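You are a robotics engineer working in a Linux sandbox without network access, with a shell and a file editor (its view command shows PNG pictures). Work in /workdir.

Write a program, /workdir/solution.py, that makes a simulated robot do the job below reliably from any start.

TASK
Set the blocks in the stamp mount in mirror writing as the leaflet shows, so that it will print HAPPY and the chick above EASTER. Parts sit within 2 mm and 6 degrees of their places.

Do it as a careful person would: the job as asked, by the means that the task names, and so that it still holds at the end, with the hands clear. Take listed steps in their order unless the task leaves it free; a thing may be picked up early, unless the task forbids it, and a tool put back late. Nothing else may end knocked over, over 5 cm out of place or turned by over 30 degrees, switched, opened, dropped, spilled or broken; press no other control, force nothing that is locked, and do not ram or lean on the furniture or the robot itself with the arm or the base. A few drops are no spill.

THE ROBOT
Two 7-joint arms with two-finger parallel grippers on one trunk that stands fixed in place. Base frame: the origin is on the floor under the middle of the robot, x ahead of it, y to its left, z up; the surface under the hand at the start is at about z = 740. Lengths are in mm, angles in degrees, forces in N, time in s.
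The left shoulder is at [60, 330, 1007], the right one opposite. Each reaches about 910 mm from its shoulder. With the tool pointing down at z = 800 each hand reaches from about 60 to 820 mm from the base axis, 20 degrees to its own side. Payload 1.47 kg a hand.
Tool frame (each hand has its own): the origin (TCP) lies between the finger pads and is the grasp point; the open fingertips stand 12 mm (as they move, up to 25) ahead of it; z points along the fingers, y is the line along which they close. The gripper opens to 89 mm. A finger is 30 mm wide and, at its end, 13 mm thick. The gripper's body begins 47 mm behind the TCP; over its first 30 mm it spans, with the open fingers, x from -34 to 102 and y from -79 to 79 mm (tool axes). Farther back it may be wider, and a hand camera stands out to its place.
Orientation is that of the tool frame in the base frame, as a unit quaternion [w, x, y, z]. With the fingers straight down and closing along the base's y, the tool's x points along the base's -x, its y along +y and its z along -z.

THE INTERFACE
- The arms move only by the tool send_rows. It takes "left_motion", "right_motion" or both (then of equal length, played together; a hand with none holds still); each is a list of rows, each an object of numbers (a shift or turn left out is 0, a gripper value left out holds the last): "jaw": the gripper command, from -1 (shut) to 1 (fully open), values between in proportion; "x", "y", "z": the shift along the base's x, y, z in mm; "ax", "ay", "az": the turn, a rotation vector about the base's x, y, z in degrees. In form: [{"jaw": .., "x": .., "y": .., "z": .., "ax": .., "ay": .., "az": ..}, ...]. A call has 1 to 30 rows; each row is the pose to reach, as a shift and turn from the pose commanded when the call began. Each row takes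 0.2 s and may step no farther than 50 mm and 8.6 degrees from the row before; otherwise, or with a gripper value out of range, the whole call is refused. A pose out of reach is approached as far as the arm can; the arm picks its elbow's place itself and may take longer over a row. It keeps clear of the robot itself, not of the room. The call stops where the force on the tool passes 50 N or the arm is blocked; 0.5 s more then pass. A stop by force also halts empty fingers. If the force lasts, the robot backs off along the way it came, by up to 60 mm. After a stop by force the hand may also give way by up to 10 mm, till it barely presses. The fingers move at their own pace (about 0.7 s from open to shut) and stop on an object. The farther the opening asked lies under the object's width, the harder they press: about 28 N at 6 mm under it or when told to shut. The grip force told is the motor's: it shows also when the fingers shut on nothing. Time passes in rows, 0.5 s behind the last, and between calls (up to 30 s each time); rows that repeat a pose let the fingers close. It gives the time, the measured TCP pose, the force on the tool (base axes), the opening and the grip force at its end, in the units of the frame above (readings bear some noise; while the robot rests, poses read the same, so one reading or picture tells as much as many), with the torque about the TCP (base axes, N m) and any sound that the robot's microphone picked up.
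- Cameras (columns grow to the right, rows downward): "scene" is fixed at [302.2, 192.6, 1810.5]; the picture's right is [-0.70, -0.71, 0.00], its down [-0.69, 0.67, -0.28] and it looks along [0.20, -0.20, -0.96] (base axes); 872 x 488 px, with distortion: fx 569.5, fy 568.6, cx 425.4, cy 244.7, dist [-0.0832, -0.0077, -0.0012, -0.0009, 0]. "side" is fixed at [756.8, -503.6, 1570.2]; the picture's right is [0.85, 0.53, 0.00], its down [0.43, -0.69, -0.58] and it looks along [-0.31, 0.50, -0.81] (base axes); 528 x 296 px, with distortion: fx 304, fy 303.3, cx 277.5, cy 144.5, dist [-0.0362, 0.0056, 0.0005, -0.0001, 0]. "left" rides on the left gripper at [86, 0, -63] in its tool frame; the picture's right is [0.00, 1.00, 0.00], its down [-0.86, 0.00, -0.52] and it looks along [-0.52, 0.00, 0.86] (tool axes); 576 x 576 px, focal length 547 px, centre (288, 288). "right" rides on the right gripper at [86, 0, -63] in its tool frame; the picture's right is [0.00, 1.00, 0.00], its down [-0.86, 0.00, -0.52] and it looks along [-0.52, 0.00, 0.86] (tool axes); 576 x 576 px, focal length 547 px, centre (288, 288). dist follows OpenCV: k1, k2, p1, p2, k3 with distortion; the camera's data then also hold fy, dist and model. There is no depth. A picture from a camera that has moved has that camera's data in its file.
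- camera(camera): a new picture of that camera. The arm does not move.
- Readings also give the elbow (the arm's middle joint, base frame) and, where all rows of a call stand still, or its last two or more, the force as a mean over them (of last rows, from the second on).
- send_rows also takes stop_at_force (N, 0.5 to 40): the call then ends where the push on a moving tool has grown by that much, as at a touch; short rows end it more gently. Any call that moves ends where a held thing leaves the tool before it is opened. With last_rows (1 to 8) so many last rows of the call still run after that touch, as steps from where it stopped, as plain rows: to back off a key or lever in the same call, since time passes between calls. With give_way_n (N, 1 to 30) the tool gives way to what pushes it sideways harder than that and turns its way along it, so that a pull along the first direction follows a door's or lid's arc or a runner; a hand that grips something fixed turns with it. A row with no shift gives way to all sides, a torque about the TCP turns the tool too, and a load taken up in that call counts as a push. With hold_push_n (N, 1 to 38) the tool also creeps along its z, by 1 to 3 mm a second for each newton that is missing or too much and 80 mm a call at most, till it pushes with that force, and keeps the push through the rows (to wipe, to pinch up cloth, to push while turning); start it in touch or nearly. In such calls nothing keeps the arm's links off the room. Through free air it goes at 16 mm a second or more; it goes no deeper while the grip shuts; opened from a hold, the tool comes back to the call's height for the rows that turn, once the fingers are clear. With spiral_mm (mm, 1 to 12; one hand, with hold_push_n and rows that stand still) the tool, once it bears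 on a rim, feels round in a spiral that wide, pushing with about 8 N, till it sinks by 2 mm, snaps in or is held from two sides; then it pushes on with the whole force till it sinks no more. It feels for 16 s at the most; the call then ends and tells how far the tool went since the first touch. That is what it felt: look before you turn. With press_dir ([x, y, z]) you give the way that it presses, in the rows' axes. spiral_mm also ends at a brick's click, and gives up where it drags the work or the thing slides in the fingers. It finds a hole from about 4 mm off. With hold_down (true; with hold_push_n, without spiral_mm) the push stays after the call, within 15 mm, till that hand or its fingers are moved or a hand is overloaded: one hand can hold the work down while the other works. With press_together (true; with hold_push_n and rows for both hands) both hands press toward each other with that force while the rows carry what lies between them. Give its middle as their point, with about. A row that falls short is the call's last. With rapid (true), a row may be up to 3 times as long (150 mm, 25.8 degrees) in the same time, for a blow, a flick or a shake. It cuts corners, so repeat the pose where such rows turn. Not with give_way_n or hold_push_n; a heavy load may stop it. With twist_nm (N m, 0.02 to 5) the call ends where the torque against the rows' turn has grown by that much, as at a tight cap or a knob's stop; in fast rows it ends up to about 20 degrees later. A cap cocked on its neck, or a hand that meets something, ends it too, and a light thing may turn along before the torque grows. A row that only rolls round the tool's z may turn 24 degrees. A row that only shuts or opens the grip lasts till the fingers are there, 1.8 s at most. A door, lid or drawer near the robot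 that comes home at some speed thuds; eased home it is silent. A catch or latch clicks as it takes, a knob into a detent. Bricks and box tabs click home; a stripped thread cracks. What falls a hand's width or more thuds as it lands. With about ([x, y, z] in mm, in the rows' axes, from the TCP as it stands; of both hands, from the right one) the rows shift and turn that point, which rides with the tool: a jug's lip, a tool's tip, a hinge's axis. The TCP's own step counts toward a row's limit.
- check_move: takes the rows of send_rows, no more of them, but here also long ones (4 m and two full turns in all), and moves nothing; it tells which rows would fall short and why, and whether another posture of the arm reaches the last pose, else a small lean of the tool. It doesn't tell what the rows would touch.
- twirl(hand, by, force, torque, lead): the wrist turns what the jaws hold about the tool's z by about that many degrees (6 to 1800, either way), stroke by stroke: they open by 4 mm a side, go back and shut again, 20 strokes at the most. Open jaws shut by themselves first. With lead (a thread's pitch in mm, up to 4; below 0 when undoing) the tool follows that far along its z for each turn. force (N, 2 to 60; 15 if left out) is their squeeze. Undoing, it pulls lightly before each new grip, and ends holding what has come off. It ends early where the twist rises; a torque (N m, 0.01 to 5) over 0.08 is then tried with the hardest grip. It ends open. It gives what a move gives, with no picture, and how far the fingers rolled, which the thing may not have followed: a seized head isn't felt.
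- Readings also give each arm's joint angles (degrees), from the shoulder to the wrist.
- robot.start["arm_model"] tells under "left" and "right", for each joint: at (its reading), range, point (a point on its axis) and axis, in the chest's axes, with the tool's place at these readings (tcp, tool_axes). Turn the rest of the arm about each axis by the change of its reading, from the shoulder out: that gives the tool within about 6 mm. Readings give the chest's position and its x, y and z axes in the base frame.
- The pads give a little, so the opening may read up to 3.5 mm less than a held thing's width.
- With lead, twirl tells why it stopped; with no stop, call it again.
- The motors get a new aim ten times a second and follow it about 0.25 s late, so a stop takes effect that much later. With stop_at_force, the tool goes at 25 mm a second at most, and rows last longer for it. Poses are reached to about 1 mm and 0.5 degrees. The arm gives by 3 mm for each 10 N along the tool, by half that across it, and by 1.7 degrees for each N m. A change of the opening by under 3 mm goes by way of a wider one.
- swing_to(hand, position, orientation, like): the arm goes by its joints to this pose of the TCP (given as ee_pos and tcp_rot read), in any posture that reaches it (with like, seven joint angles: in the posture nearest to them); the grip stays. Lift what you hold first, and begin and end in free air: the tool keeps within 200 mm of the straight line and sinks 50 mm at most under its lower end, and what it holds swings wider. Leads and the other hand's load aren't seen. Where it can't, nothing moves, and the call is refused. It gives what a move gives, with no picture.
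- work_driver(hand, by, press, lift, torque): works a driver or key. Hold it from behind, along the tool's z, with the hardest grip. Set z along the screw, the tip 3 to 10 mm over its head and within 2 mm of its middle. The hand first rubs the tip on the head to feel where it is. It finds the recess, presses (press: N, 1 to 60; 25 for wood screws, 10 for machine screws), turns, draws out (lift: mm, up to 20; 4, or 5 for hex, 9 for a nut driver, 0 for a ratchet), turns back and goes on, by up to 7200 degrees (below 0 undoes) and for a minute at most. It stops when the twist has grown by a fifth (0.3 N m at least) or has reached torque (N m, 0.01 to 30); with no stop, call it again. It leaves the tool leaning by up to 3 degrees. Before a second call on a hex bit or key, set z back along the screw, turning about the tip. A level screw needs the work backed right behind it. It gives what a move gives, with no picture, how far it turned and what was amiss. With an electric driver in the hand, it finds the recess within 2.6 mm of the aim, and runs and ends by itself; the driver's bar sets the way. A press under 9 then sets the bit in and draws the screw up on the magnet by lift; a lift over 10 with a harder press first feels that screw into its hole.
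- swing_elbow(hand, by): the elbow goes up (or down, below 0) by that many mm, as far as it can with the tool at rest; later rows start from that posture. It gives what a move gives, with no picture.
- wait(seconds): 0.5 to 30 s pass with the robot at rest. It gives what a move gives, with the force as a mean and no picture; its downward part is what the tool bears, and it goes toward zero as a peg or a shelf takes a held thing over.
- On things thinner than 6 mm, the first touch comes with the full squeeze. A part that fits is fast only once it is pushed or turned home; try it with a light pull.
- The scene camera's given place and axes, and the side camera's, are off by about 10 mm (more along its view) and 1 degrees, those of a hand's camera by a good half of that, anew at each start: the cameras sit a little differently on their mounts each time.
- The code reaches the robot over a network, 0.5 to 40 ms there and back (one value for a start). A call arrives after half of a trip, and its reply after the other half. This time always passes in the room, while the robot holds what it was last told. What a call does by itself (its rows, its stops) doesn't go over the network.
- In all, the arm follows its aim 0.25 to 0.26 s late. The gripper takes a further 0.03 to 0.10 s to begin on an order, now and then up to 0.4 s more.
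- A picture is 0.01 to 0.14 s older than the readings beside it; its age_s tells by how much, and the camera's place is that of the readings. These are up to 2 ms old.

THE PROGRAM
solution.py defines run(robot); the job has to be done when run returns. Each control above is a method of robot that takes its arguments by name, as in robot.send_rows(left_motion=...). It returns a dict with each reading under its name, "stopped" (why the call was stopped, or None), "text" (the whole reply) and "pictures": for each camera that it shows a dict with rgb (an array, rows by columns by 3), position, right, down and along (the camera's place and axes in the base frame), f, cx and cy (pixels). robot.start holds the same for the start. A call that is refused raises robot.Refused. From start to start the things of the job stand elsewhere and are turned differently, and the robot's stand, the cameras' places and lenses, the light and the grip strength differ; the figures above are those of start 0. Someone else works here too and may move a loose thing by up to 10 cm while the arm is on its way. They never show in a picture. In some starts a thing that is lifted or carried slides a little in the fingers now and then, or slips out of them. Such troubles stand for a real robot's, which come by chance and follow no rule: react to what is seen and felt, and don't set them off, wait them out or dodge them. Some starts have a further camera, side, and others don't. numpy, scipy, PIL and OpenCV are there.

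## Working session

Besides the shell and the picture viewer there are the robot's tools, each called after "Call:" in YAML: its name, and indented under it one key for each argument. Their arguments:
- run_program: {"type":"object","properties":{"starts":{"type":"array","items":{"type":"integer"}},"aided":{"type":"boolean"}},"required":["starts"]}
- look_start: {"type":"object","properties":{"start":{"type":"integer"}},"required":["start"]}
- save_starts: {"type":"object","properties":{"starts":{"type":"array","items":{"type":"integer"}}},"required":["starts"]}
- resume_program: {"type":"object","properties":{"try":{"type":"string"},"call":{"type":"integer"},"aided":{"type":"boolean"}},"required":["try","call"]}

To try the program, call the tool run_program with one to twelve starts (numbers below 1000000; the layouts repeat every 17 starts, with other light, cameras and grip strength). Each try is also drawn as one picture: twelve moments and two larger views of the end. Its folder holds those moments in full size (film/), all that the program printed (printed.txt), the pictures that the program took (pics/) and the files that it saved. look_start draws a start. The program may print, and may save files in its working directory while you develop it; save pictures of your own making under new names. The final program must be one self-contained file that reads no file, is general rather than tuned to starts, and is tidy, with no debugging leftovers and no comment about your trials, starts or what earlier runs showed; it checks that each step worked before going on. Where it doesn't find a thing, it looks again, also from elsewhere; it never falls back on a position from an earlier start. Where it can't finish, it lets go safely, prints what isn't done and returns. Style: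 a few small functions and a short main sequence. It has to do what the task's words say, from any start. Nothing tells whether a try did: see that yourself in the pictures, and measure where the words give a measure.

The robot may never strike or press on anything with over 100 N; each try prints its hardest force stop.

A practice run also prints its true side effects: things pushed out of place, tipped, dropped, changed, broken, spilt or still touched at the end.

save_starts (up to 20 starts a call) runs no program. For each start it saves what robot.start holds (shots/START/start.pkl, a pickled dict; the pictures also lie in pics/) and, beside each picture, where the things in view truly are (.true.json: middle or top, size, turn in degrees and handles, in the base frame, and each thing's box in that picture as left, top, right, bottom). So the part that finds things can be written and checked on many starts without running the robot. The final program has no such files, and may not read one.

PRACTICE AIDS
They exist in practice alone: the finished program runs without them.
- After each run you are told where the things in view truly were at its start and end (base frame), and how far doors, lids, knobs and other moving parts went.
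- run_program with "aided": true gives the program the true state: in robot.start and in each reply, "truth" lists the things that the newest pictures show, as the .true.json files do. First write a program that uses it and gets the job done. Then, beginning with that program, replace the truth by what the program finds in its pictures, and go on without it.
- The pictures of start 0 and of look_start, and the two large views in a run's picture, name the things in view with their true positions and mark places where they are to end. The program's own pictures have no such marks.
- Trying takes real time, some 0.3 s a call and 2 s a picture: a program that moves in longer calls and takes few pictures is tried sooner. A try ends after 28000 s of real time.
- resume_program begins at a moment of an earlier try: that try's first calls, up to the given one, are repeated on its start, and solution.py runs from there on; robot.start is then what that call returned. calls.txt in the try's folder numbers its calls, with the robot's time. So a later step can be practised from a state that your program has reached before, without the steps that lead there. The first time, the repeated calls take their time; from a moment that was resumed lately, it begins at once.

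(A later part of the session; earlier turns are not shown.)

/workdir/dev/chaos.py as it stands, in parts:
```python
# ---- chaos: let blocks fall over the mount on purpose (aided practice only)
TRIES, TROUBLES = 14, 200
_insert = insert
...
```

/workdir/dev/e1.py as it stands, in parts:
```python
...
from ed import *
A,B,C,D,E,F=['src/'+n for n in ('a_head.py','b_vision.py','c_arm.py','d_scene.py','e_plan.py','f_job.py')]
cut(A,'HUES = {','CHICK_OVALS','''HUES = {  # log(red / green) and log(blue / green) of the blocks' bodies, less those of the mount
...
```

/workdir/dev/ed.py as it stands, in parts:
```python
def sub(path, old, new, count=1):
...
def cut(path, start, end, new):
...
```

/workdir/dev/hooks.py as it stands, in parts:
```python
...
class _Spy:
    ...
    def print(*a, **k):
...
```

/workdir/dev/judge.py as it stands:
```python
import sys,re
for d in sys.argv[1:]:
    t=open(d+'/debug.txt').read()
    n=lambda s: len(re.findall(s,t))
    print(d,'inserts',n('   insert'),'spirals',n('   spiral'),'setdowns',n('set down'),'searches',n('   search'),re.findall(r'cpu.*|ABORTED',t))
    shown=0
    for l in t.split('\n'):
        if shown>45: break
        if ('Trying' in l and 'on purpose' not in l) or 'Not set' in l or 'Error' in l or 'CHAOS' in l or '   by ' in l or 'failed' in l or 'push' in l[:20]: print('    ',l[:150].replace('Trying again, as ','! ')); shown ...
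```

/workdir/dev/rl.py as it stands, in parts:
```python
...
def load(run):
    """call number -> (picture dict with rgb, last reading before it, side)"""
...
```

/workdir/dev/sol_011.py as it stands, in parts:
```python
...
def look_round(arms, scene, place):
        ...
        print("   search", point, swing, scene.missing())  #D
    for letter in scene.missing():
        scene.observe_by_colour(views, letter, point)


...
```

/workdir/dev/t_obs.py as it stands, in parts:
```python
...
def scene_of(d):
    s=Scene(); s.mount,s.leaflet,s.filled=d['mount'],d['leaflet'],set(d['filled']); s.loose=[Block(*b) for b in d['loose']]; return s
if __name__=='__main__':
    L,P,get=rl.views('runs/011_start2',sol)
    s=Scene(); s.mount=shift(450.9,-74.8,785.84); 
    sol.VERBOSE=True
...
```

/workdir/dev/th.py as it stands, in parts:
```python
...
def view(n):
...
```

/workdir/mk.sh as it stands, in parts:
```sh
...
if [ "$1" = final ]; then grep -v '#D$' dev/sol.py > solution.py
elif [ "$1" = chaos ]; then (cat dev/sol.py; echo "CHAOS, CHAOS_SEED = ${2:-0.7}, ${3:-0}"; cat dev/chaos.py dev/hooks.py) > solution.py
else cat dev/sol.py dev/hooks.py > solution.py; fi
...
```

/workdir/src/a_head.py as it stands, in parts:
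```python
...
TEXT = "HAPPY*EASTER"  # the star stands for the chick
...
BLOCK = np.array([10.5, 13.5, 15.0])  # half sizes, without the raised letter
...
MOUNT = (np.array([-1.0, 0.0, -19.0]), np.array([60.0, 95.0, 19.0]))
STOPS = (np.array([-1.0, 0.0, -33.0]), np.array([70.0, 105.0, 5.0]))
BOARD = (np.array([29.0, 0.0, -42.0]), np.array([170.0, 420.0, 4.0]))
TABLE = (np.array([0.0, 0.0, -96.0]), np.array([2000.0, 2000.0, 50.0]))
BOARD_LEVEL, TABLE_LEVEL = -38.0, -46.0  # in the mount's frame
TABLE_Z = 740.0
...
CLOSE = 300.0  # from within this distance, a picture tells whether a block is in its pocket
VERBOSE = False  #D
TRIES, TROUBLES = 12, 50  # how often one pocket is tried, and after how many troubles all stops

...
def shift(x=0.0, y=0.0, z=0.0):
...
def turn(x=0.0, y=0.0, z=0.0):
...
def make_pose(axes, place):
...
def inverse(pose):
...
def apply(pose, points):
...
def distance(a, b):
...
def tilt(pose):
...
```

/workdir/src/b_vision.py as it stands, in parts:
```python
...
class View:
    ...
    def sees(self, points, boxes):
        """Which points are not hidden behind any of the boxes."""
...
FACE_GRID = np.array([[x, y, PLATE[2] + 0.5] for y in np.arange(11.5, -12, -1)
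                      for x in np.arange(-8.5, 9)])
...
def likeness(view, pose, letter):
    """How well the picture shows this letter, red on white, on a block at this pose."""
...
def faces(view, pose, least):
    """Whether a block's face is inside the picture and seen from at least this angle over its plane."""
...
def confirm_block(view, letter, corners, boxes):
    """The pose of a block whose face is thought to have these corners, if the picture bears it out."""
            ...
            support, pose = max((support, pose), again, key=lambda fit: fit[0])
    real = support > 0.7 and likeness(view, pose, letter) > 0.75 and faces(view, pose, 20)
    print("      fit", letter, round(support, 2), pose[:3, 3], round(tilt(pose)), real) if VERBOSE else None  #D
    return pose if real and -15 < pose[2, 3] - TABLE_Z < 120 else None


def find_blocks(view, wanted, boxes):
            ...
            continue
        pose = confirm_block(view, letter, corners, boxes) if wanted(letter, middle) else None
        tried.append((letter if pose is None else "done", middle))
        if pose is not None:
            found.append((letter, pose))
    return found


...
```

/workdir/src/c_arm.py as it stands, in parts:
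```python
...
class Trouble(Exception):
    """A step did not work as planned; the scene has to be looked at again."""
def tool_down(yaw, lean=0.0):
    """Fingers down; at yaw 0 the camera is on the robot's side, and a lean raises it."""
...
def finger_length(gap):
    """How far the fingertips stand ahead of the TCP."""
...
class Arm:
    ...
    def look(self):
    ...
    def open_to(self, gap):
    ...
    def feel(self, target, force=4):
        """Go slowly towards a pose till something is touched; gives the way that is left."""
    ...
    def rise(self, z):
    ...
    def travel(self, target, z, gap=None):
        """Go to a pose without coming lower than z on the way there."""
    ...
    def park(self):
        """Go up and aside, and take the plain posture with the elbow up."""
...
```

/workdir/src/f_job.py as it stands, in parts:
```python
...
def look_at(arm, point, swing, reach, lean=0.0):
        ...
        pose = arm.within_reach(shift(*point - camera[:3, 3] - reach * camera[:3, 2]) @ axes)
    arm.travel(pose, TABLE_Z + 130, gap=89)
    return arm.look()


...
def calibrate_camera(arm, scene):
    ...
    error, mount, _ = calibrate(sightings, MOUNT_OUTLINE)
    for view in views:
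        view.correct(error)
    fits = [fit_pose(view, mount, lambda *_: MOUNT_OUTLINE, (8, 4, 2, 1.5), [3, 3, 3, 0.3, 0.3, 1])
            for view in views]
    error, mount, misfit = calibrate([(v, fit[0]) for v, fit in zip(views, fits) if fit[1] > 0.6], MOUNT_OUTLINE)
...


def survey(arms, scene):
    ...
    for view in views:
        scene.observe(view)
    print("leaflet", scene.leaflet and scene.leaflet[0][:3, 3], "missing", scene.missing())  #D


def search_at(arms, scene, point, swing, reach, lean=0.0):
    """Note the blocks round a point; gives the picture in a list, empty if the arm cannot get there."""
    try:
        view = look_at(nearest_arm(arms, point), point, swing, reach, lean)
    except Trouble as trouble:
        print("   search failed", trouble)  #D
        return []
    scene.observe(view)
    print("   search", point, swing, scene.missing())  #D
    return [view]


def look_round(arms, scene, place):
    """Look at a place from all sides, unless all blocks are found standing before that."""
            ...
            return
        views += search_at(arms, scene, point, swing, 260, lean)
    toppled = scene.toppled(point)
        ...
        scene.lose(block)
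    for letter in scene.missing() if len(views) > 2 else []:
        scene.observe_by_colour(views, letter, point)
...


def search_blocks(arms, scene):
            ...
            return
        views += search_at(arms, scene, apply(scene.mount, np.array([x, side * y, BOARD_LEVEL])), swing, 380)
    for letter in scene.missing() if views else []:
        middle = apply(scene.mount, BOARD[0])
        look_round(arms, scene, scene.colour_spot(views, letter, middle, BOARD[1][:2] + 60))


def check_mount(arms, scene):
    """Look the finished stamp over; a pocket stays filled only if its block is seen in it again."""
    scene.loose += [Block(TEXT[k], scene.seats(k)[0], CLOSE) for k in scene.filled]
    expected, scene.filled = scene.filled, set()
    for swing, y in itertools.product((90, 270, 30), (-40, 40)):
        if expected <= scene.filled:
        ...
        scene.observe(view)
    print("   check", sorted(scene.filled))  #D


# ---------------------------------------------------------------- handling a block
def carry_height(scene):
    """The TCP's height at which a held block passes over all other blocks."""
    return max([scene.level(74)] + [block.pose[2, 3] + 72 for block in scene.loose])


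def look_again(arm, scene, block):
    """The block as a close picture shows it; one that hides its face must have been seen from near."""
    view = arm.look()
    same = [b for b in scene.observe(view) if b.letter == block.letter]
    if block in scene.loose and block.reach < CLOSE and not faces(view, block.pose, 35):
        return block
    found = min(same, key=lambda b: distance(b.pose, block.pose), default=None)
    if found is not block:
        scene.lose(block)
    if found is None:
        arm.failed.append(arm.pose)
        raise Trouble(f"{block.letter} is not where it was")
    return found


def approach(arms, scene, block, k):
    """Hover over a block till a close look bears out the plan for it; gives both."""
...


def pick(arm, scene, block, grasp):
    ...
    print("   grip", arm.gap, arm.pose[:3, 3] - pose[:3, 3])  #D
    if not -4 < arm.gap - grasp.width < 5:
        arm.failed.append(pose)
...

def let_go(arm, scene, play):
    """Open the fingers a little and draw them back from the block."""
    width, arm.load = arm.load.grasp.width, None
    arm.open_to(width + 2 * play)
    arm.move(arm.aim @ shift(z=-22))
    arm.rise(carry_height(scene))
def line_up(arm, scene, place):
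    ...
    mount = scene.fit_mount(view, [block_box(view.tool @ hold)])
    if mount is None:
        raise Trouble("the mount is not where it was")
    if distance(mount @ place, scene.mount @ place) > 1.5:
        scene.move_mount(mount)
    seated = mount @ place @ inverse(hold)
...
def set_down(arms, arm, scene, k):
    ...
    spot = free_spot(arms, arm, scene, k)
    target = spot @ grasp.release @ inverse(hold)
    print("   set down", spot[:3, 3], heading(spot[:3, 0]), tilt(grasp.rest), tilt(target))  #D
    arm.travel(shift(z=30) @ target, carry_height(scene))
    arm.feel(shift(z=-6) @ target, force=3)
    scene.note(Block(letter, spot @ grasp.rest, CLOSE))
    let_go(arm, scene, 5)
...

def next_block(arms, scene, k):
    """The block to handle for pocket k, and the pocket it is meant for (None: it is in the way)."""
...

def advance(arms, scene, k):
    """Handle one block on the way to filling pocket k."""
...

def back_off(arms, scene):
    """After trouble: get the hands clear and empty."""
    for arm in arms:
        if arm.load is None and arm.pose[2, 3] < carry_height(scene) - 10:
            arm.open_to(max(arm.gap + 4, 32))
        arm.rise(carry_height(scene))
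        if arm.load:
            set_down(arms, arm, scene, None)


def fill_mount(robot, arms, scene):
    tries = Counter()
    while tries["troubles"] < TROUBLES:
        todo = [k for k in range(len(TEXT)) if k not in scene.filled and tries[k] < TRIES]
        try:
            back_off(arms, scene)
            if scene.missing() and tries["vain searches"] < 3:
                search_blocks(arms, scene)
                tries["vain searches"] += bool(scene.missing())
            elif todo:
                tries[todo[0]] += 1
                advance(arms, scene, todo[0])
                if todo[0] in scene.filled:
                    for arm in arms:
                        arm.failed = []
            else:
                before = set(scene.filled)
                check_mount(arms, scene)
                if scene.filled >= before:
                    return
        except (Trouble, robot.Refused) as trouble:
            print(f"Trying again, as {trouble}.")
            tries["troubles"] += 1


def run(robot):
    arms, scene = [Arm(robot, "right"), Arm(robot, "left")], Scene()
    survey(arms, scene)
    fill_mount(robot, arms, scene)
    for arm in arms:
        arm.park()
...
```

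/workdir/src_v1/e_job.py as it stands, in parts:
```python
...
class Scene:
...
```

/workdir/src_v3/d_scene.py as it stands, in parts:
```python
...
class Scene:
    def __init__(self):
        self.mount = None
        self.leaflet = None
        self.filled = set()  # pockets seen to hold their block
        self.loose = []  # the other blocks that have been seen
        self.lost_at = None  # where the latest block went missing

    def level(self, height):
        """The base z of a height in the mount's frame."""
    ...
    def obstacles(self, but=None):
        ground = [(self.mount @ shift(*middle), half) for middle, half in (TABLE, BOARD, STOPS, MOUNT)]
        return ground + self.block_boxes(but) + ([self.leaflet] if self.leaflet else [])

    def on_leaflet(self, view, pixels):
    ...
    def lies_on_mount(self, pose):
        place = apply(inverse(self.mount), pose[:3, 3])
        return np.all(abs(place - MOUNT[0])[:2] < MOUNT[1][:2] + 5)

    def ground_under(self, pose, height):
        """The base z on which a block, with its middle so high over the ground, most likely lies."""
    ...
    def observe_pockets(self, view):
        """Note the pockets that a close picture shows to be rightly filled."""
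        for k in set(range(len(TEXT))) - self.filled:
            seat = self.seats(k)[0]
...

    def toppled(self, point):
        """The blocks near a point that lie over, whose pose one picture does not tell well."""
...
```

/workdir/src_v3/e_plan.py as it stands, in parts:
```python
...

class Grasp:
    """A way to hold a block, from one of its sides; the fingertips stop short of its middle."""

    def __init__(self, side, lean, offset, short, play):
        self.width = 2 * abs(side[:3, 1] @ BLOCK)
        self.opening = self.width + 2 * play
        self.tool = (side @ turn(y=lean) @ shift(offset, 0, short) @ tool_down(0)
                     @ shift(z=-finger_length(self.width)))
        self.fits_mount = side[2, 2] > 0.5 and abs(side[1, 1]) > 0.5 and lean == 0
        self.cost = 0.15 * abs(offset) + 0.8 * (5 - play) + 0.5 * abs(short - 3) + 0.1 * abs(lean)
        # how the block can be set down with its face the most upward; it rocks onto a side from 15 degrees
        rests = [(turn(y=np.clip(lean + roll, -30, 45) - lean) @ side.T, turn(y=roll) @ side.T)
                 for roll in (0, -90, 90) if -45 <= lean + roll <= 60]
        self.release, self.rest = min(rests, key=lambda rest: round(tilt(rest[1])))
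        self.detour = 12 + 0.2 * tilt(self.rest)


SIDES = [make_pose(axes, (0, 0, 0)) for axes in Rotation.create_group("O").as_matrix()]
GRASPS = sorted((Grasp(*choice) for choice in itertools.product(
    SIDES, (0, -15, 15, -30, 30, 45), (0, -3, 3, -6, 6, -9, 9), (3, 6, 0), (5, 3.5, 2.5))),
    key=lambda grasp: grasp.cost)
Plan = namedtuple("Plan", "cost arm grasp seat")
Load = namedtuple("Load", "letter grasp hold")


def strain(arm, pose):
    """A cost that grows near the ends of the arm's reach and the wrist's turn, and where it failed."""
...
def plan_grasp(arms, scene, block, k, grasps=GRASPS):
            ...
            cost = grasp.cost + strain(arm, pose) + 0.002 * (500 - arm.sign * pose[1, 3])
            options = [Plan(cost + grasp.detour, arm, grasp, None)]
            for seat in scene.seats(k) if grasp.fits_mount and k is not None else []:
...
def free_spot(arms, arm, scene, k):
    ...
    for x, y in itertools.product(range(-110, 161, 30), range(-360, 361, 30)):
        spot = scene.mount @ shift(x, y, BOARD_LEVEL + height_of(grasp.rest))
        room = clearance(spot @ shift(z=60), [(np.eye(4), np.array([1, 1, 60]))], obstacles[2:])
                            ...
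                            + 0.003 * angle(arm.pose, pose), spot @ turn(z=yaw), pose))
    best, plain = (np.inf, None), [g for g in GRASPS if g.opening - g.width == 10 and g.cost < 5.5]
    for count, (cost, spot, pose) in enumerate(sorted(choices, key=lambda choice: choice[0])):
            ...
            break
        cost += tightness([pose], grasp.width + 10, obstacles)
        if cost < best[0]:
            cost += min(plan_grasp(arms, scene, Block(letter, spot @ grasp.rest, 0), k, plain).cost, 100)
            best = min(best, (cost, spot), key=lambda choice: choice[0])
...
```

```bash
cd /workdir && cat > dev/e2.py <<'E'
import sys; sys.path.insert(0,'dev')
from ed import *
A,B,C,D,E,F=['src/'+n for n in ('a_head.py','b_vision.py','c_arm.py','d_scene.py','e_plan.py','f_job.py')]
sub(B,'''    real = support > 0.7 and likeness(view, pose, letter) > 0.75 and faces(view, pose, 20)
''','''    real = (support > 0.7 and likeness(view, pose, letter) > 0.75 and faces(view, pose, 20)
            and view.sees(apply(pose, FACE_GRID[::9]), boxes).mean() > 0.7)
''')
sub(B,'''        pose = confirm_block(view, letter, corners, boxes) if wanted(letter, middle) else None
        tried.append((letter if pose is None else "done", middle))
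        if pose is not None:
            found.append((letter, pose))
''','''        if wanted(letter, middle):
            pose = confirm_block(view, letter, corners, boxes)
            if pose is None:
                tried.append((letter, middle))
                continue
            found.append((letter, pose))
        tried.append(("done", middle))
''')
sub(D,'''        self.mount = None
''','''        self.mount = None
        self.site = None  # where the mount lay at first, between its stops on the board
''')
sub(D,'''        ground = [(self.mount @ shift(*middle), half) for middle, half in (TABLE, BOARD, STOPS, MOUNT)]
        return ground + self.block_boxes(but) + ([self.leaflet] if self.leaflet else [])
''','''        ground = [(self.site @ shift(*middle), half) for middle, half in (TABLE, BOARD, STOPS)]
        return ground + self.mount_boxes()[:1] + self.block_boxes(but) + ([self.leaflet] if self.leaflet else [])
''')
sub(D,'''        place = apply(inverse(self.mount), pose[:3, 3])
        if self.lies_on_mount(pose):''','''        place = apply(inverse(self.site), pose[:3, 3])
        if self.lies_on_mount(pose):''')
sub(E,'spot = scene.mount @ shift(x, y, BOARD_LEVEL','spot = scene.site @ shift(x, y, BOARD_LEVEL')
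sub('dev/t_obs.py',"s=Scene(); s.mount,s.leaflet","s=Scene(); s.site=d['mount']; s.mount,s.leaflet")
sub('dev/t_obs.py',"s=Scene(); s.mount=shift","s=Scene(); s.mount=s.site=shift")
E
python3 dev/e2.py && sh mk.sh && python3 dev/t_obs.py 2>&1 | grep -v seated | tail -22 | head -14
```

```text
      fit T 0.59 [ 476.56 -135.32  814.61] 101 False
      fit T 0.59 [ 476.56 -135.3   814.59] 101 False
      fit T 0.59 [ 476.56 -135.2   814.51] 101 False
[ 542.5  -102.8   762.19]
[] {0, 1} ['A', 'P'] 0.3
[('Y', [263.0, 63.0, 763.0], 0)] {0, 1} ['A', 'P'] 0.4
[] {0, 1} ['A', 'P'] 1.1
[] {0, 1} ['A', 'P'] 0.6
[('Y', [263.0, 62.0, 763.0], 0)] {0, 1} ['A', 'P'] 0.7
[] {0, 1} ['A', 'P'] 0.9
[] {0, 1} ['A', 'P'] 0.9
[] {0, 1} ['A', 'P'] 0.7
   by colour P [426.    69.3  796.79] [425.85  64.44 797.17] 0.75 [0.   0.78 0.93 0.  ] [154, 64, 26, 116]
10.061621189117432
```

```bash
cd /workdir && cat > dev/e3.py <<'E'
import sys; sys.path.insert(0,'dev')
from ed import *
A,B,C,D,E,F=['src/'+n for n in ('a_head.py','b_vision.py','c_arm.py','d_scene.py','e_plan.py','f_job.py')]
cut(E,'class Grasp:','Plan = namedtuple','''class Grasp:
    """A way to hold a block, from one of its sides; the fingertips stop short of its middle.
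    Fingers that come skewed turn the block as they shut."""

    def __init__(self, side, lean, skew, offset, short, play):
        self.width = 2 * abs(side[:3, 1] @ BLOCK)
        way = side @ turn(y=lean) @ turn(z=skew)
        self.span = 2 * abs(way[:3, 1]) @ BLOCK
        self.opening = self.span + 2 * play
        self.tool = way @ shift(offset, 0, short) @ tool_down(0) @ shift(z=-finger_length(self.width))
        self.fits_mount = side[2, 2] > 0.5 and abs(side[1, 1]) > 0.5 and lean == skew == 0
        self.cost = (0.15 * abs(offset) + 0.8 * (5 - play) + 0.5 * abs(short - 3) + 0.1 * abs(lean)
                     + 3 * np.sqrt(abs(skew)))
        # how the block can be set down with its face the most upward; it rocks onto a side from 15 degrees
        rests = [(turn(y=np.clip(lean + roll, -30, 45) - lean) @ side.T, turn(y=roll) @ side.T)
                 for roll in (0, -90, 90) if -45 <= lean + roll <= 60]
        self.release, self.rest = min(rests, key=lambda rest: round(tilt(rest[1])))
        self.detour = 12 + 0.2 * tilt(self.rest)


SIDES = [make_pose(axes, (0, 0, 0)) for axes in Rotation.create_group("O").as_matrix()]
GRASPS = sorted(itertools.starmap(Grasp, itertools.chain(
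    itertools.product(SIDES, (0, -15, 15, -30, 30, 45), [0], (0, -3, 3, -6, 6, -9, 9), (3, 6, 0), (5, 3.5, 2.5)),
    itertools.product(SIDES, [0], (-15, 15, -30, 30, -45, 45), (0, -4, 4, -8, 8), (3, 6), [3]))),
    key=lambda grasp: grasp.cost)
''')
sub(E,'[g for g in GRASPS if g.opening - g.width == 10 and g.cost < 5.5]','[g for g in GRASPS if g.opening - g.width > 9 and g.cost < 5.5]')
sub(E,'cost += tightness([pose], grasp.width + 10, obstacles)','cost += tightness([pose], grasp.span + 10, obstacles)')

sub(D,'''        self.lost_at = None  # where the latest block went missing
''','''        self.lost_at = None  # where the latest block went missing
        self.mount_astray = False
''')
sub(D,'''    def toppled(self, point):''','''    def unseat(self, k):
        """Count the block in pocket k as loose again."""
        self.filled.remove(k)
        self.loose.append(Block(TEXT[k], self.seats(k)[0], CLOSE))
        return self.loose[-1]

    def toppled(self, point):''')

sub(F,'''    arm.travel(pose, TABLE_Z + 130, gap=89)
    return arm.look()
''','''    with contextlib.suppress(Trouble):  # a picture from short of the goal serves as well
        arm.travel(pose, TABLE_Z + 130, gap=89)
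    return arm.look()
''')
cut(F,'def search_at(','def look_round','''def search_at(arms, scene, point, swing, reach, lean=0.0):
    """Note the blocks round a point; gives the picture."""
    view = look_at(nearest_arm(arms, point), point, swing, reach, lean)
    scene.observe(view)
    print("   search", point, swing, scene.missing())  #D
    return view


''')
sub(F,'views += search_at(arms, scene, point, swing, 260, lean)','views.append(search_at(arms, scene, point, swing, 260, lean))')
sub(F,'for letter in scene.missing() if len(views) > 2 else []:','for letter in scene.missing():')
sub(F,'views += search_at(arms, scene, apply(scene.mount, np.array([x, side * y, BOARD_LEVEL])), swing, 380)','views.append(search_at(arms, scene, apply(scene.site, np.array([x, side * y, BOARD_LEVEL])), swing, 380))')
sub(F,'''    for letter in scene.missing() if views else []:
        middle = apply(scene.mount, BOARD[0])
''','''    for letter in scene.missing():
        middle = apply(scene.site, BOARD[0])
''')
sub(F,'''    scene.loose += [Block(TEXT[k], scene.seats(k)[0], CLOSE) for k in scene.filled]
    expected, scene.filled = scene.filled, set()
''','''    expected = set(scene.filled)
    for k in expected:
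        scene.unseat(k)
''')
sub(F,'''    print("   check", sorted(scene.filled))  #D
''','''    print("   check", sorted(scene.filled))  #D
    return expected <= scene.filled
''')
sub(F,'''def search_at(''','''def find_mount_again(arms, scene):
    arm = nearest_arm(arms, scene.mount[:3, 3])
    scene.move_mount(search_mount(arm, scene.mount_outline()))
    scene.move_mount(scene.fit_mount(look_at(arm, scene.mount[:3, 3], 90, 250)))
    scene.mount_astray = False


def search_at(''')
cut(F,'def look_again(','def approach','''def look_again(arm, scene, block):
    """The block as a close picture shows it; one that hides its face must have been seen from near."""
    view = arm.look()
    for seen in scene.observe(view):
        if seen.letter == block.letter and distance(seen.pose, block.pose) < 19:
            return seen
    if block in scene.loose and block.reach < CLOSE and not faces(view, block.pose, 35):
        return block
    scene.lose(block)
    arm.failed.append(arm.pose)
    raise Trouble(f"{block.letter} is not where it was")


''')
sub(F,'if not -4 < arm.gap - grasp.width < 5:','if not grasp.width - 4 < arm.gap < grasp.span + 5:')
sub(F,'''    width, arm.load = arm.load.grasp.width, None
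    arm.open_to(width + 2 * play)
''','''    width, arm.load = max(arm.load.grasp.width, arm.gap), None
    arm.open_to(width + 2 * play)
''')
sub(F,'''    if mount is None:
        raise Trouble("the mount is not where it was")
''','''    if mount is None:
        scene.mount_astray = True
        raise Trouble("the mount is not where it was")
''')
cut(F,'def next_block(','def advance','''def clear_round(arms, scene, block):
    """A neighbour that can be taken away to make room round a block, even out of its pocket."""
    for k in list(scene.filled):
        if distance(scene.seats(k)[0], block.pose) < 50:
            scene.unseat(k)
    for other in sorted(scene.loose, key=lambda other: distance(other.pose, block.pose))[1:]:
        if distance(other.pose, block.pose) < 70 and plan_grasp(arms, scene, other, None).arm:
            return other
    scene.lose(block)
    raise Trouble(f"there is no room to take hold of {block.letter}")


def next_block(arms, scene, k):
    """The block to handle for pocket k, and the pocket it is meant for (None: it is in the way)."""
    blocks = ([b for b in scene.loose if scene.lies_on_mount(b.pose)]
              or [b for b in scene.loose if b.letter == TEXT[k]])
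    if not blocks:
        raise Trouble(f"no block {TEXT[k]} has been found")
    choices = [(b, k if b.letter == TEXT[k] else None) for b in blocks]
    cost, choice = min(((plan_grasp(arms, scene, *c).cost, c) for c in choices), key=lambda c: c[0])
    return choice if cost < np.inf else (clear_round(arms, scene, choice[0]), None)


''')
cut(F,'def back_off(',None,'''def back_off(arms, scene):
    """After trouble: get the hands clear and empty."""
    for arm in arms:
        if arm.load is None and arm.pose[2, 3] < carry_height(scene) - 10:
            arm.open_to(max(arm.gap + 4, 32))
        arm.rise(carry_height(scene))
        if arm.load:
            set_down(arms, arm, scene, None)


def next_step(arms, scene, tries):
    """Do what is most pressing; true once nothing is left that can be done."""
    back_off(arms, scene)
    todo = [k for k in range(len(TEXT)) if k not in scene.filled and tries[k] < TRIES]
    if not scene.surveyed:
        survey(arms, scene)
    elif scene.mount_astray:
        find_mount_again(arms, scene)
    elif scene.missing() and tries["vain searches"] < 3:
        search_blocks(arms, scene)
        tries["vain searches"] += bool(scene.missing())
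    elif todo:
        tries[todo[0]] += 1
        advance(arms, scene, todo[0])
    else:
        return check_mount(arms, scene)
    return False


def fill_mount(robot, arms, scene):
    tries = Counter()
    for _ in range(STEPS):
        try:
            if next_step(arms, scene, tries):
                return
        except (Trouble, robot.Refused) as trouble:
            print(f"Trying again, as {trouble}.")


def withdraw(robot, arm, scene):
    """Lower whatever the hand still holds till it rests, let go, and move the hand aside."""
    with contextlib.suppress(Trouble, robot.Refused):
        if arm.load:
            arm.feel(shift(z=TABLE_Z + 35 - arm.aim[2, 3]) @ arm.aim, force=3)
            let_go(arm, scene, 5)
    with contextlib.suppress(Trouble, robot.Refused):
        arm.park()


def run(robot):
    arms, scene = [Arm(robot, "right"), Arm(robot, "left")], Scene()
    fill_mount(robot, arms, scene)
    for arm in arms:
        withdraw(robot, arm, scene)
    left = [f"{TEXT[k]} (pocket {k + 1})" for k in range(len(TEXT)) if k not in scene.filled]
    print("Not set: " + ", ".join(left) if left else "All twelve blocks are set.")
''')
sub(F,'''    for view in views:
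        scene.observe(view)
    print("leaflet"''','''    for view in views:
        scene.observe(view)
    scene.surveyed = True
    print("leaflet"''')
sub(D,'self.mount_astray = False','self.surveyed = self.mount_astray = False')
sub(F,'''    return max([scene.level(74)] + [block.pose[2, 3] + 72 for block in scene.loose])''','''    lowest = scene.level(74) if scene.surveyed else TABLE_Z + 130
    return max([lowest] + [block.pose[2, 3] + 72 for block in scene.loose])''')
sub(F,'''    scene.observe(view)


def set_down''','''    scene.observe(view)
    if k in scene.filled:
        arm.failed = []


def set_down''')
sub(A,'TRIES, TROUBLES = 12, 50  # how often one pocket is tried, and after how many troubles all stops','TRIES, STEPS = 12, 90  # how often one pocket is tried, and after how many steps all stops')
sub('dev/chaos.py','TRIES, TROUBLES = 14, 200','TRIES, STEPS = 14, 200')
E
python3 dev/e3.py && sh mk.sh && python3 -c "
import sys,time; sys.path.insert(0,'dev'); t=time.time(); import sol; print(time.time()-t, len(sol.GRASPS))"
```

```text
5.469438552856445 10512
```

```bash
cd /workdir && cat > dev/e4.py <<'E'
import sys; sys.path.insert(0,'dev')
from ed import *
A,B,C,D,E,F=['src/'+n for n in ('a_head.py','b_vision.py','c_arm.py','d_scene.py','e_plan.py','f_job.py')]
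cut(F,'def clear_round(','def advance','''def make_room(arms, scene, block):
    """A neighbour that can be taken away from a hemmed-in block; else a pocket is marked for emptying."""
    for other in sorted(scene.loose, key=lambda other: distance(other.pose, block.pose))[1:]:
        if distance(other.pose, block.pose) < 70 and plan_grasp(arms, scene, other, None).arm:
            return other
    gap, k = min(((distance(scene.seats(k)[0], block.pose), k) for k in scene.filled), default=(np.inf, None))
    if gap < 50:
        scene.unseat(k)
        scene.kept_empty.add(k)
    else:
        scene.lose(block)
    raise Trouble(f"there is no room to take hold of {block.letter}")


def next_block(arms, scene, k):
    """The block to handle for pocket k, and the pocket it is meant for (None: it is in the way)."""
    blocks = scene.strays() or [b for b in scene.loose if b.letter == TEXT[k]]
    if not blocks:
        raise Trouble(f"no block {TEXT[k]} has been found")
    choices = [(b, k if b.letter == TEXT[k] and not scene.kept_empty else None) for b in blocks]
    cost, choice = min(((plan_grasp(arms, scene, *c).cost, c) for c in choices), key=lambda c: c[0])
    return choice if cost < np.inf else (make_room(arms, scene, choice[0]), None)


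''')
sub(F,'''    todo = [k for k in range(len(TEXT)) if k not in scene.filled and tries[k] < TRIES]
''','''    todo = [k for k in range(len(TEXT)) if k not in scene.filled and tries[k] < TRIES]
    if not todo or not scene.strays() and not scene.missing():
        scene.kept_empty.clear()
''')
sub(D,'''        self.loose = []  # the other''','''        self.kept_empty = set()  # pockets whose blocks are in the way of a stray one
        self.loose = []  # the other''')
sub(D,'for k in set(range(len(TEXT))) - self.filled:','for k in set(range(len(TEXT))) - self.filled - self.kept_empty:')
sub(D,'''    def ground_under(''','''    def strays(self):
        return [block for block in self.loose if self.lies_on_mount(block.pose)]

    def ground_under(''')
sub(D,'''CLOSE))
        return self.loose[-1]
''','''CLOSE))
''')
cut(E,'        # how the block can be set down','SIDES =','''        self.side, self.lean = side, lean

    @functools.cached_property
    def rest(self):
        """How the block is turned on being set down: as it is let go, and once it has rocked onto a
        side, which it does from 15 degrees. Its face is to come the most upward."""
        ways = [Rest(turn(y=np.clip(self.lean + roll, -30, 45) - self.lean) @ self.side.T, turn(y=roll) @ self.side.T)
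                for roll in (0, -90, 90) if -45 <= self.lean + roll <= 60]
        return min(ways, key=lambda way: round(tilt(way.settled)))


''')
sub(E,'Plan = namedtuple','Rest = namedtuple("Rest", "released settled")\nPlan = namedtuple')
sub(E,'Plan(cost + grasp.detour, arm','Plan(cost + 12 + 0.2 * tilt(grasp.rest.settled), arm')
sub(E,'height_of(grasp.rest)','height_of(grasp.rest.settled)')
sub(E,'grasp.release @','grasp.rest.released @')
sub(E,'spot @ grasp.rest, 0)','spot @ grasp.rest.settled, 0)')
sub(F,'spot @ grasp.release @','spot @ grasp.rest.released @')
sub(F,'tilt(grasp.rest)','tilt(grasp.rest.settled)')
sub(F,'spot @ grasp.rest, CLOSE','spot @ grasp.rest.settled, CLOSE')
E
python3 dev/e4.py && sh mk.sh && python3 -c "
import sys,time; sys.path.insert(0,'dev'); t=time.time(); import sol; print(time.time()-t, len(sol.GRASPS))"
```

```text
3.4282798767089844 10512
```

Call:
run_program:
  starts: [2,3,6,7,9]

```text
start 2: the program ran to its end; ended at 588 s after 378 calls; force stops 0; side effects: none; picture: runs/012_start2/film.png
truly, at the start (base frame, mm): letter block middle [358.0, -166.0, 764.0], turned 2.0 degrees; letter block middle [564.0, 218.0, 764.0], turned -7.0 degrees; letter block middle [519.0, -365.0, 764.0], turned -59.0 degrees; letter block middle [631.0, 37.0, 764.0], turned 168.0 degrees; letter block middle [542.0, -104.0, 764.0], turned 128.0 degrees; chick picture block middle [502.0, 262.0, 764.0], turned 66.0 degrees; letter block middle [552.0, -281.0, 764.0], turned -90.0 degrees; letter block middle [421.0, 63.0, 764.0], turned -88.0 degrees; letter block middle [328.0, -368.0, 764.0], turned 9.0 degrees; letter block middle [470.0, 73.0, 764.0], turned -100.0 degrees; letter block middle [601.0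, -342.0, 764.0], turned -70.0 degrees; letter block middle [610.0, -93.0, 764.0], turned -82.0 degrees; stamp mount middle [450.0, -75.0, 767.0], turned -90.0 degrees; stamp parts board middle [480.0, -75.0, 748.0], turned -90.0 degrees
truly, at the end (base frame, mm): letter block middle [473.0, -144.0, 789.0], turned -90.0 degrees; letter block middle [472.0, -117.0, 789.0], turned -90.0 degrees; letter block middle [472.0, -90.0, 789.0], turned -90.0 degrees; letter block middle [472.0, -63.0, 789.0], turned -90.0 degrees; letter block middle [472.0, -36.0, 789.0], turned -90.0 degrees; chick picture block middle [472.0, -9.0, 789.0], turned -90.0 degrees; letter block middle [420.0, -37.0, 789.0], turned -89.0 degrees; letter block middle [420.0, -118.0, 789.0], turned -90.0 degrees; letter block middle [421.0, -90.0, 789.0], turned -90.0 degrees; letter block middle [420.0, -64.0, 789.0], turned -90.0 degrees; letter block middle [421.0, -144.0, 789.0], turned -90.0 degrees; letter block middle [419.0, -9.0, 789.0], turned -89.0 degrees; blue t-shirt middle [411.0, -788.0, 763.0]
All twelve blocks are set.

start 3: the program ran to its end; ended at 594 s after 392 calls; force stops 0; side effects: none; picture: runs/012_start3/film.png
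truly, at the start (base frame, mm): letter block middle [572.0, 137.0, 764.0], turned -127.0 degrees; letter block middle [351.0, 300.0, 764.0], turned -171.0 degrees; letter block middle [454.0, -206.0, 764.0], turned -74.0 degrees; letter block middle [554.0, 360.0, 764.0], turned 73.0 degrees; letter block middle [264.0, 62.0, 764.0], turned 129.0 degrees; chick picture block middle [361.0, 397.0, 764.0], turned -1.0 degrees; letter block middle [379.0, -226.0, 764.0], turned -175.0 degrees; letter block middle [291.0, 241.0, 764.0], turned -44.0 degrees; letter block middle [261.0, -57.0, 764.0], turned -50.0 degrees; letter block middle [473.0, 410.0, 764.0], turned -105.0 degrees; letter block middle [249.0, -1.0, 760.0], turned -133.0 degrees; letter block middle [243.0, 353.0, 756.0], turned -180.0 degrees; stamp mount middle [400.0, 75.0, 767.0], turned -90.0 degrees; stamp parts board middle [430.0, 75.0, 748.0], turned -90.0 degrees
truly, at the end (base frame, mm): letter block middle [425.0, 5.0, 789.0], turned -90.0 degrees; letter block middle [424.0, 32.0, 789.0], turned -90.0 degrees; letter block middle [424.0, 86.0, 789.0], turned -90.0 degrees; letter block middle [424.0, 59.0, 789.0], turned -90.0 degrees; letter block middle [424.0, 113.0, 789.0], turned -90.0 degrees; chick picture block middle [424.0, 140.0, 789.0], turned -90.0 degrees; letter block middle [373.0, 5.0, 789.0], turned -90.0 degrees; letter block middle [373.0, 32.0, 789.0], turned -90.0 degrees; letter block middle [373.0, 59.0, 789.0], turned 90.0 degrees; letter block middle [372.0, 86.0, 789.0], turned -90.0 degrees; letter block middle [372.0, 113.0, 789.0], turned -90.0 degrees; letter block middle [372.0, 140.0, 789.0], turned -89.0 degrees; blue t-shirt middle [361.0, -638.0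, 763.0]; checked napkin middle [565.0, -601.0, 755.0]; stamp mount middle [397.0, 73.0, 767.0], turned -90.0 degrees
All twelve blocks are set.

start 6: the program ran to its end; ended at 581 s after 374 calls; force stops 0; side effects: none; picture: runs/012_start6/film.png
truly, at the start (base frame, mm): letter block middle [536.0, -151.0, 764.0], turned 37.0 degrees; letter block middle [534.0, 263.0, 764.0], turned 91.0 degrees; letter block middle [532.0, -247.0, 764.0], turned -134.0 degrees; letter block middle [242.0, 110.0, 756.0], turned 168.0 degrees; letter block middle [383.0, -200.0, 764.0], turned -62.0 degrees; chick picture block middle [349.0, 77.0, 764.0], turned 23.0 degrees; letter block middle [564.0, -29.0, 764.0], turned -92.0 degrees; letter block middle [274.0, 57.0, 764.0], turned -138.0 degrees; letter block middle [244.0, -78.0, 759.0], turned 106.0 degrees; letter block middle [543.0, 43.0, 764.0], turned 4.0 degrees; letter block middle [592.0, -170.0, 764.0], turned -1.0 degrees; letter block middle [276.0, -178.0, 764.0], turned -175.0 degrees; stamp mount middle [400.0, -75.0, 767.0], turned -90.0 degrees; stamp parts board middle [430.0, -75.0, 748.0], turned -90.0 degrees; stamp leaflet middle [744.0, -116.0, 873.0], turned -93.0 degrees
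truly, at the end (base frame, mm): letter block middle [426.0, -143.0, 789.0], turned 90.0 degrees; letter block middle [426.0, -116.0, 789.0], turned -90.0 degrees; letter block middle [426.0, -90.0, 789.0], turned -90.0 degrees; letter block middle [426.0, -62.0, 789.0], turned -90.0 degrees; letter block middle [426.0, -35.0, 789.0], turned -90.0 degrees; chick picture block middle [426.0, -9.0, 789.0], turned -90.0 degrees; letter block middle [375.0, -143.0, 789.0], turned -90.0 degrees; letter block middle [374.0, -116.0, 789.0], turned -90.0 degrees; letter block middle [375.0, -89.0, 789.0], turned -89.0 degrees; letter block middle [375.0, -63.0, 789.0], turned -90.0 degrees; letter block middle [375.0, -35.0, 789.0], turned -91.0 degrees; letter block middle [374.0, -8.0, 789.0], turned -90.0 degrees; blue t-shirt middle [361.0, -788.0, 763.0]; stamp mount middle [400.0, -76.0, 767.0], turned -90.0 degrees
All twelve blocks are set.

start 7: the program ran to its end; ended at 567 s after 388 calls; force stops 0; side effects: none; picture: runs/012_start7/film.png
truly, at the start (base frame, mm): letter block middle [549.0, -363.0, 764.0], turned -167.0 degrees; letter block middle [501.0, -137.0, 764.0], turned 135.0 degrees; letter block middle [466.0, -223.0, 764.0], turned 1.0 degrees; letter block middle [471.0, 269.0, 764.0], turned 11.0 degrees; letter block middle [271.0, 54.0, 764.0], turned -103.0 degrees; chick picture block middle [503.0, 3.0, 764.0], turned -50.0 degrees; letter block middle [592.0, -11.0, 764.0], turned -151.0 degrees; letter block middle [503.0, 214.0, 764.0], turned 51.0 degrees; letter block middle [487.0, -308.0, 764.0], turned 3.0 degrees; letter block middle [557.0, 126.0, 764.0], turned 162.0 degrees; letter block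 middle [371.0, -354.0, 764.0], turned 36.0 degrees; letter block middle [620.0, 80.0, 756.0], turned 81.0 degrees; stamp mount middle [400.0, -75.0, 767.0], turned -90.0 degrees; stamp parts board middle [430.0, -75.0, 748.0], turned -90.0 degrees; stamp leaflet middle [752.0, -20.0, 873.0], turned -88.0 degrees
truly, at the end (base frame, mm): letter block middle [426.0, -141.0, 789.0], turned 91.0 degrees; letter block middle [373.0, -114.0, 789.0], turned -90.0 degrees; letter block middle [426.0, -60.0, 789.0], turned -90.0 degrees; letter block middle [425.0, -87.0, 789.0], turned -90.0 degrees; letter block middle [425.0, -33.0, 789.0], turned -89.0 degrees; chick picture block middle [425.0, -6.0, 789.0], turned -90.0 degrees; letter block middle [373.0, -33.0, 789.0], turned -90.0 degrees; letter block middle [425.0, -114.0, 789.0], turned -90.0 degrees; letter block middle [374.0, -87.0, 789.0], turned -90.0 degrees; letter block middle [373.0, -60.0, 789.0], turned -90.0 degrees; letter block middle [374.0, -141.0, 789.0], turned -90.0 degrees; letter block middle [374.0, -6.0, 789.0], turned -90.0 degrees; blue t-shirt middle [361.0, -788.0, 763.0]; stamp mount middle [398.0, -73.0, 767.0], turned -90.0 degrees
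All twelve blocks are set.

start 9: the program ran to its end; ended at 633 s after 393 calls; force stops 0; side effects: none; picture: runs/012_start9/film.png
truly, at the start (base frame, mm): letter block middle [406.0, -118.0, 764.0], turned 94.0 degrees; letter block middle [406.0, 154.0, 764.0], turned -149.0 degrees; letter block middle [639.0, -189.0, 764.0], turned 154.0 degrees; letter block middle [370.0, 81.0, 764.0], turned 32.0 degrees; letter block middle [545.0, -347.0, 764.0], turned 155.0 degrees; chick picture block middle [591.0, -32.0, 764.0], turned 69.0 degrees; letter block middle [640.0, -149.0, 764.0], turned 89.0 degrees; letter block middle [502.0, 104.0, 764.0], turned 48.0 degrees; letter block middle [485.0, -318.0, 764.0], turned -112.0 degrees; letter block middle [671.0, 124.0, 764.0], turned 0.0 degrees; letter block middle [463.0, -367.0, 764.0], turned 113.0 degrees; letter block middle [403.0, 278.0, 764.0], turned -179.0 degrees; stamp mount middle [500.0, -25.0, 767.0], turned -90.0 degrees; stamp parts board middle [530.0, -25.0, 748.0], turned -90.0 degrees; stamp leaflet middle [816.0, -140.0, 873.0], turned -90.0 degrees
truly, at the end (base frame, mm): letter block middle [526.0, -94.0, 789.0], turned -90.0 degrees; letter block middle [526.0, -67.0, 789.0], turned -90.0 degrees; letter block middle [526.0, -13.0, 789.0], turned -90.0 degrees; letter block middle [526.0, -40.0, 789.0], turned -89.0 degrees; letter block middle [526.0, 14.0, 789.0], turned -90.0 degrees; chick picture block middle [526.0, 41.0, 789.0], turned -90.0 degrees; letter block middle [474.0, 14.0, 789.0], turned -91.0 degrees; letter block middle [474.0, -67.0, 789.0], turned -91.0 degrees; letter block middle [474.0, -40.0, 789.0], turned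 90.0 degrees; letter block middle [474.0, -13.0, 789.0], turned -91.0 degrees; letter block middle [474.0, -94.0, 789.0], turned -90.0 degrees; letter block middle [474.0, 41.0, 789.0], turned -90.0 degrees; blue t-shirt middle [461.0, -738.0, 763.0]
All twelve blocks are set.
```

```bash
cd /workdir; python3 dev/judge.py runs/012*; grep -h -B1 -A2 spiral runs/012_start2/debug.txt | head -60
```

```text
runs/012_start2 inserts 12 spirals 3 setdowns 0 searches 1 ['cpu 48 real 703']
     [143] ! P is not between the fingers.
runs/012_start3 inserts 13 spirals 3 setdowns 0 searches 0 ['cpu 48 real 697']
     [279] ! the right hand did not get to its goal: fell short.
runs/012_start6 inserts 12 spirals 4 setdowns 0 searches 0 ['cpu 51 real 686']
runs/012_start7 inserts 12 spirals 5 setdowns 1 searches 1 ['cpu 57 real 669']
     [147] ! P is not between the fingers.
runs/012_start9 inserts 12 spirals 4 setdowns 1 searches 2 ['cpu 71 real 744']
     [141] ! P is not between the fingers.
     [176] ! Y slipped out of the fingers.
[223]    insert [-0.41  0.39 -0.26] [ 0.49  0.69 -5.16] tool [-0.6  -0.53]
[224]    spiral [ -2.51   1.09 -17.36] tool [-0.81  2.38] None
[229]    mount [-3.35 -0.41  0.01] 0.93 [-0.    0.   -0.17]
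[229]       seated * 0.9 [ 0.28  0.41 -0.01] 0.6 0.95
--
[271]    insert [ 0.49 -0.25 -0.34] [ 0.19 -0.05 -3.94] tool [ 0.05 -0.19]
[272]    spiral [ -2.11   1.75 -15.14] tool [-1.75  2.12] stopped in row 4 (left hand): it sank and bears again, or is held from two sides; the commanded pose is now the measured one
[277]    mount [-1.    1.09  0.  ] 0.89 [0.   0.   0.42]
[277]       seated A 0.98 [-0.55  0.01 -0.02] 0.1 0.97
--
[362]    insert [ 0.27  0.75 -0.31] [ 0.67 -0.05 -3.61] tool [ 0.05 -0.69]
[363]    spiral [ -0.83  -1.35 -16.21] tool [1.33 0.77] None
[368]    mount [ 0.34 -2.25  0.  ] 0.95 [0.   0.   0.33]
[368]       seated R 0.97 [-0.3   0.11 -0.03] 0.4 0.97
```

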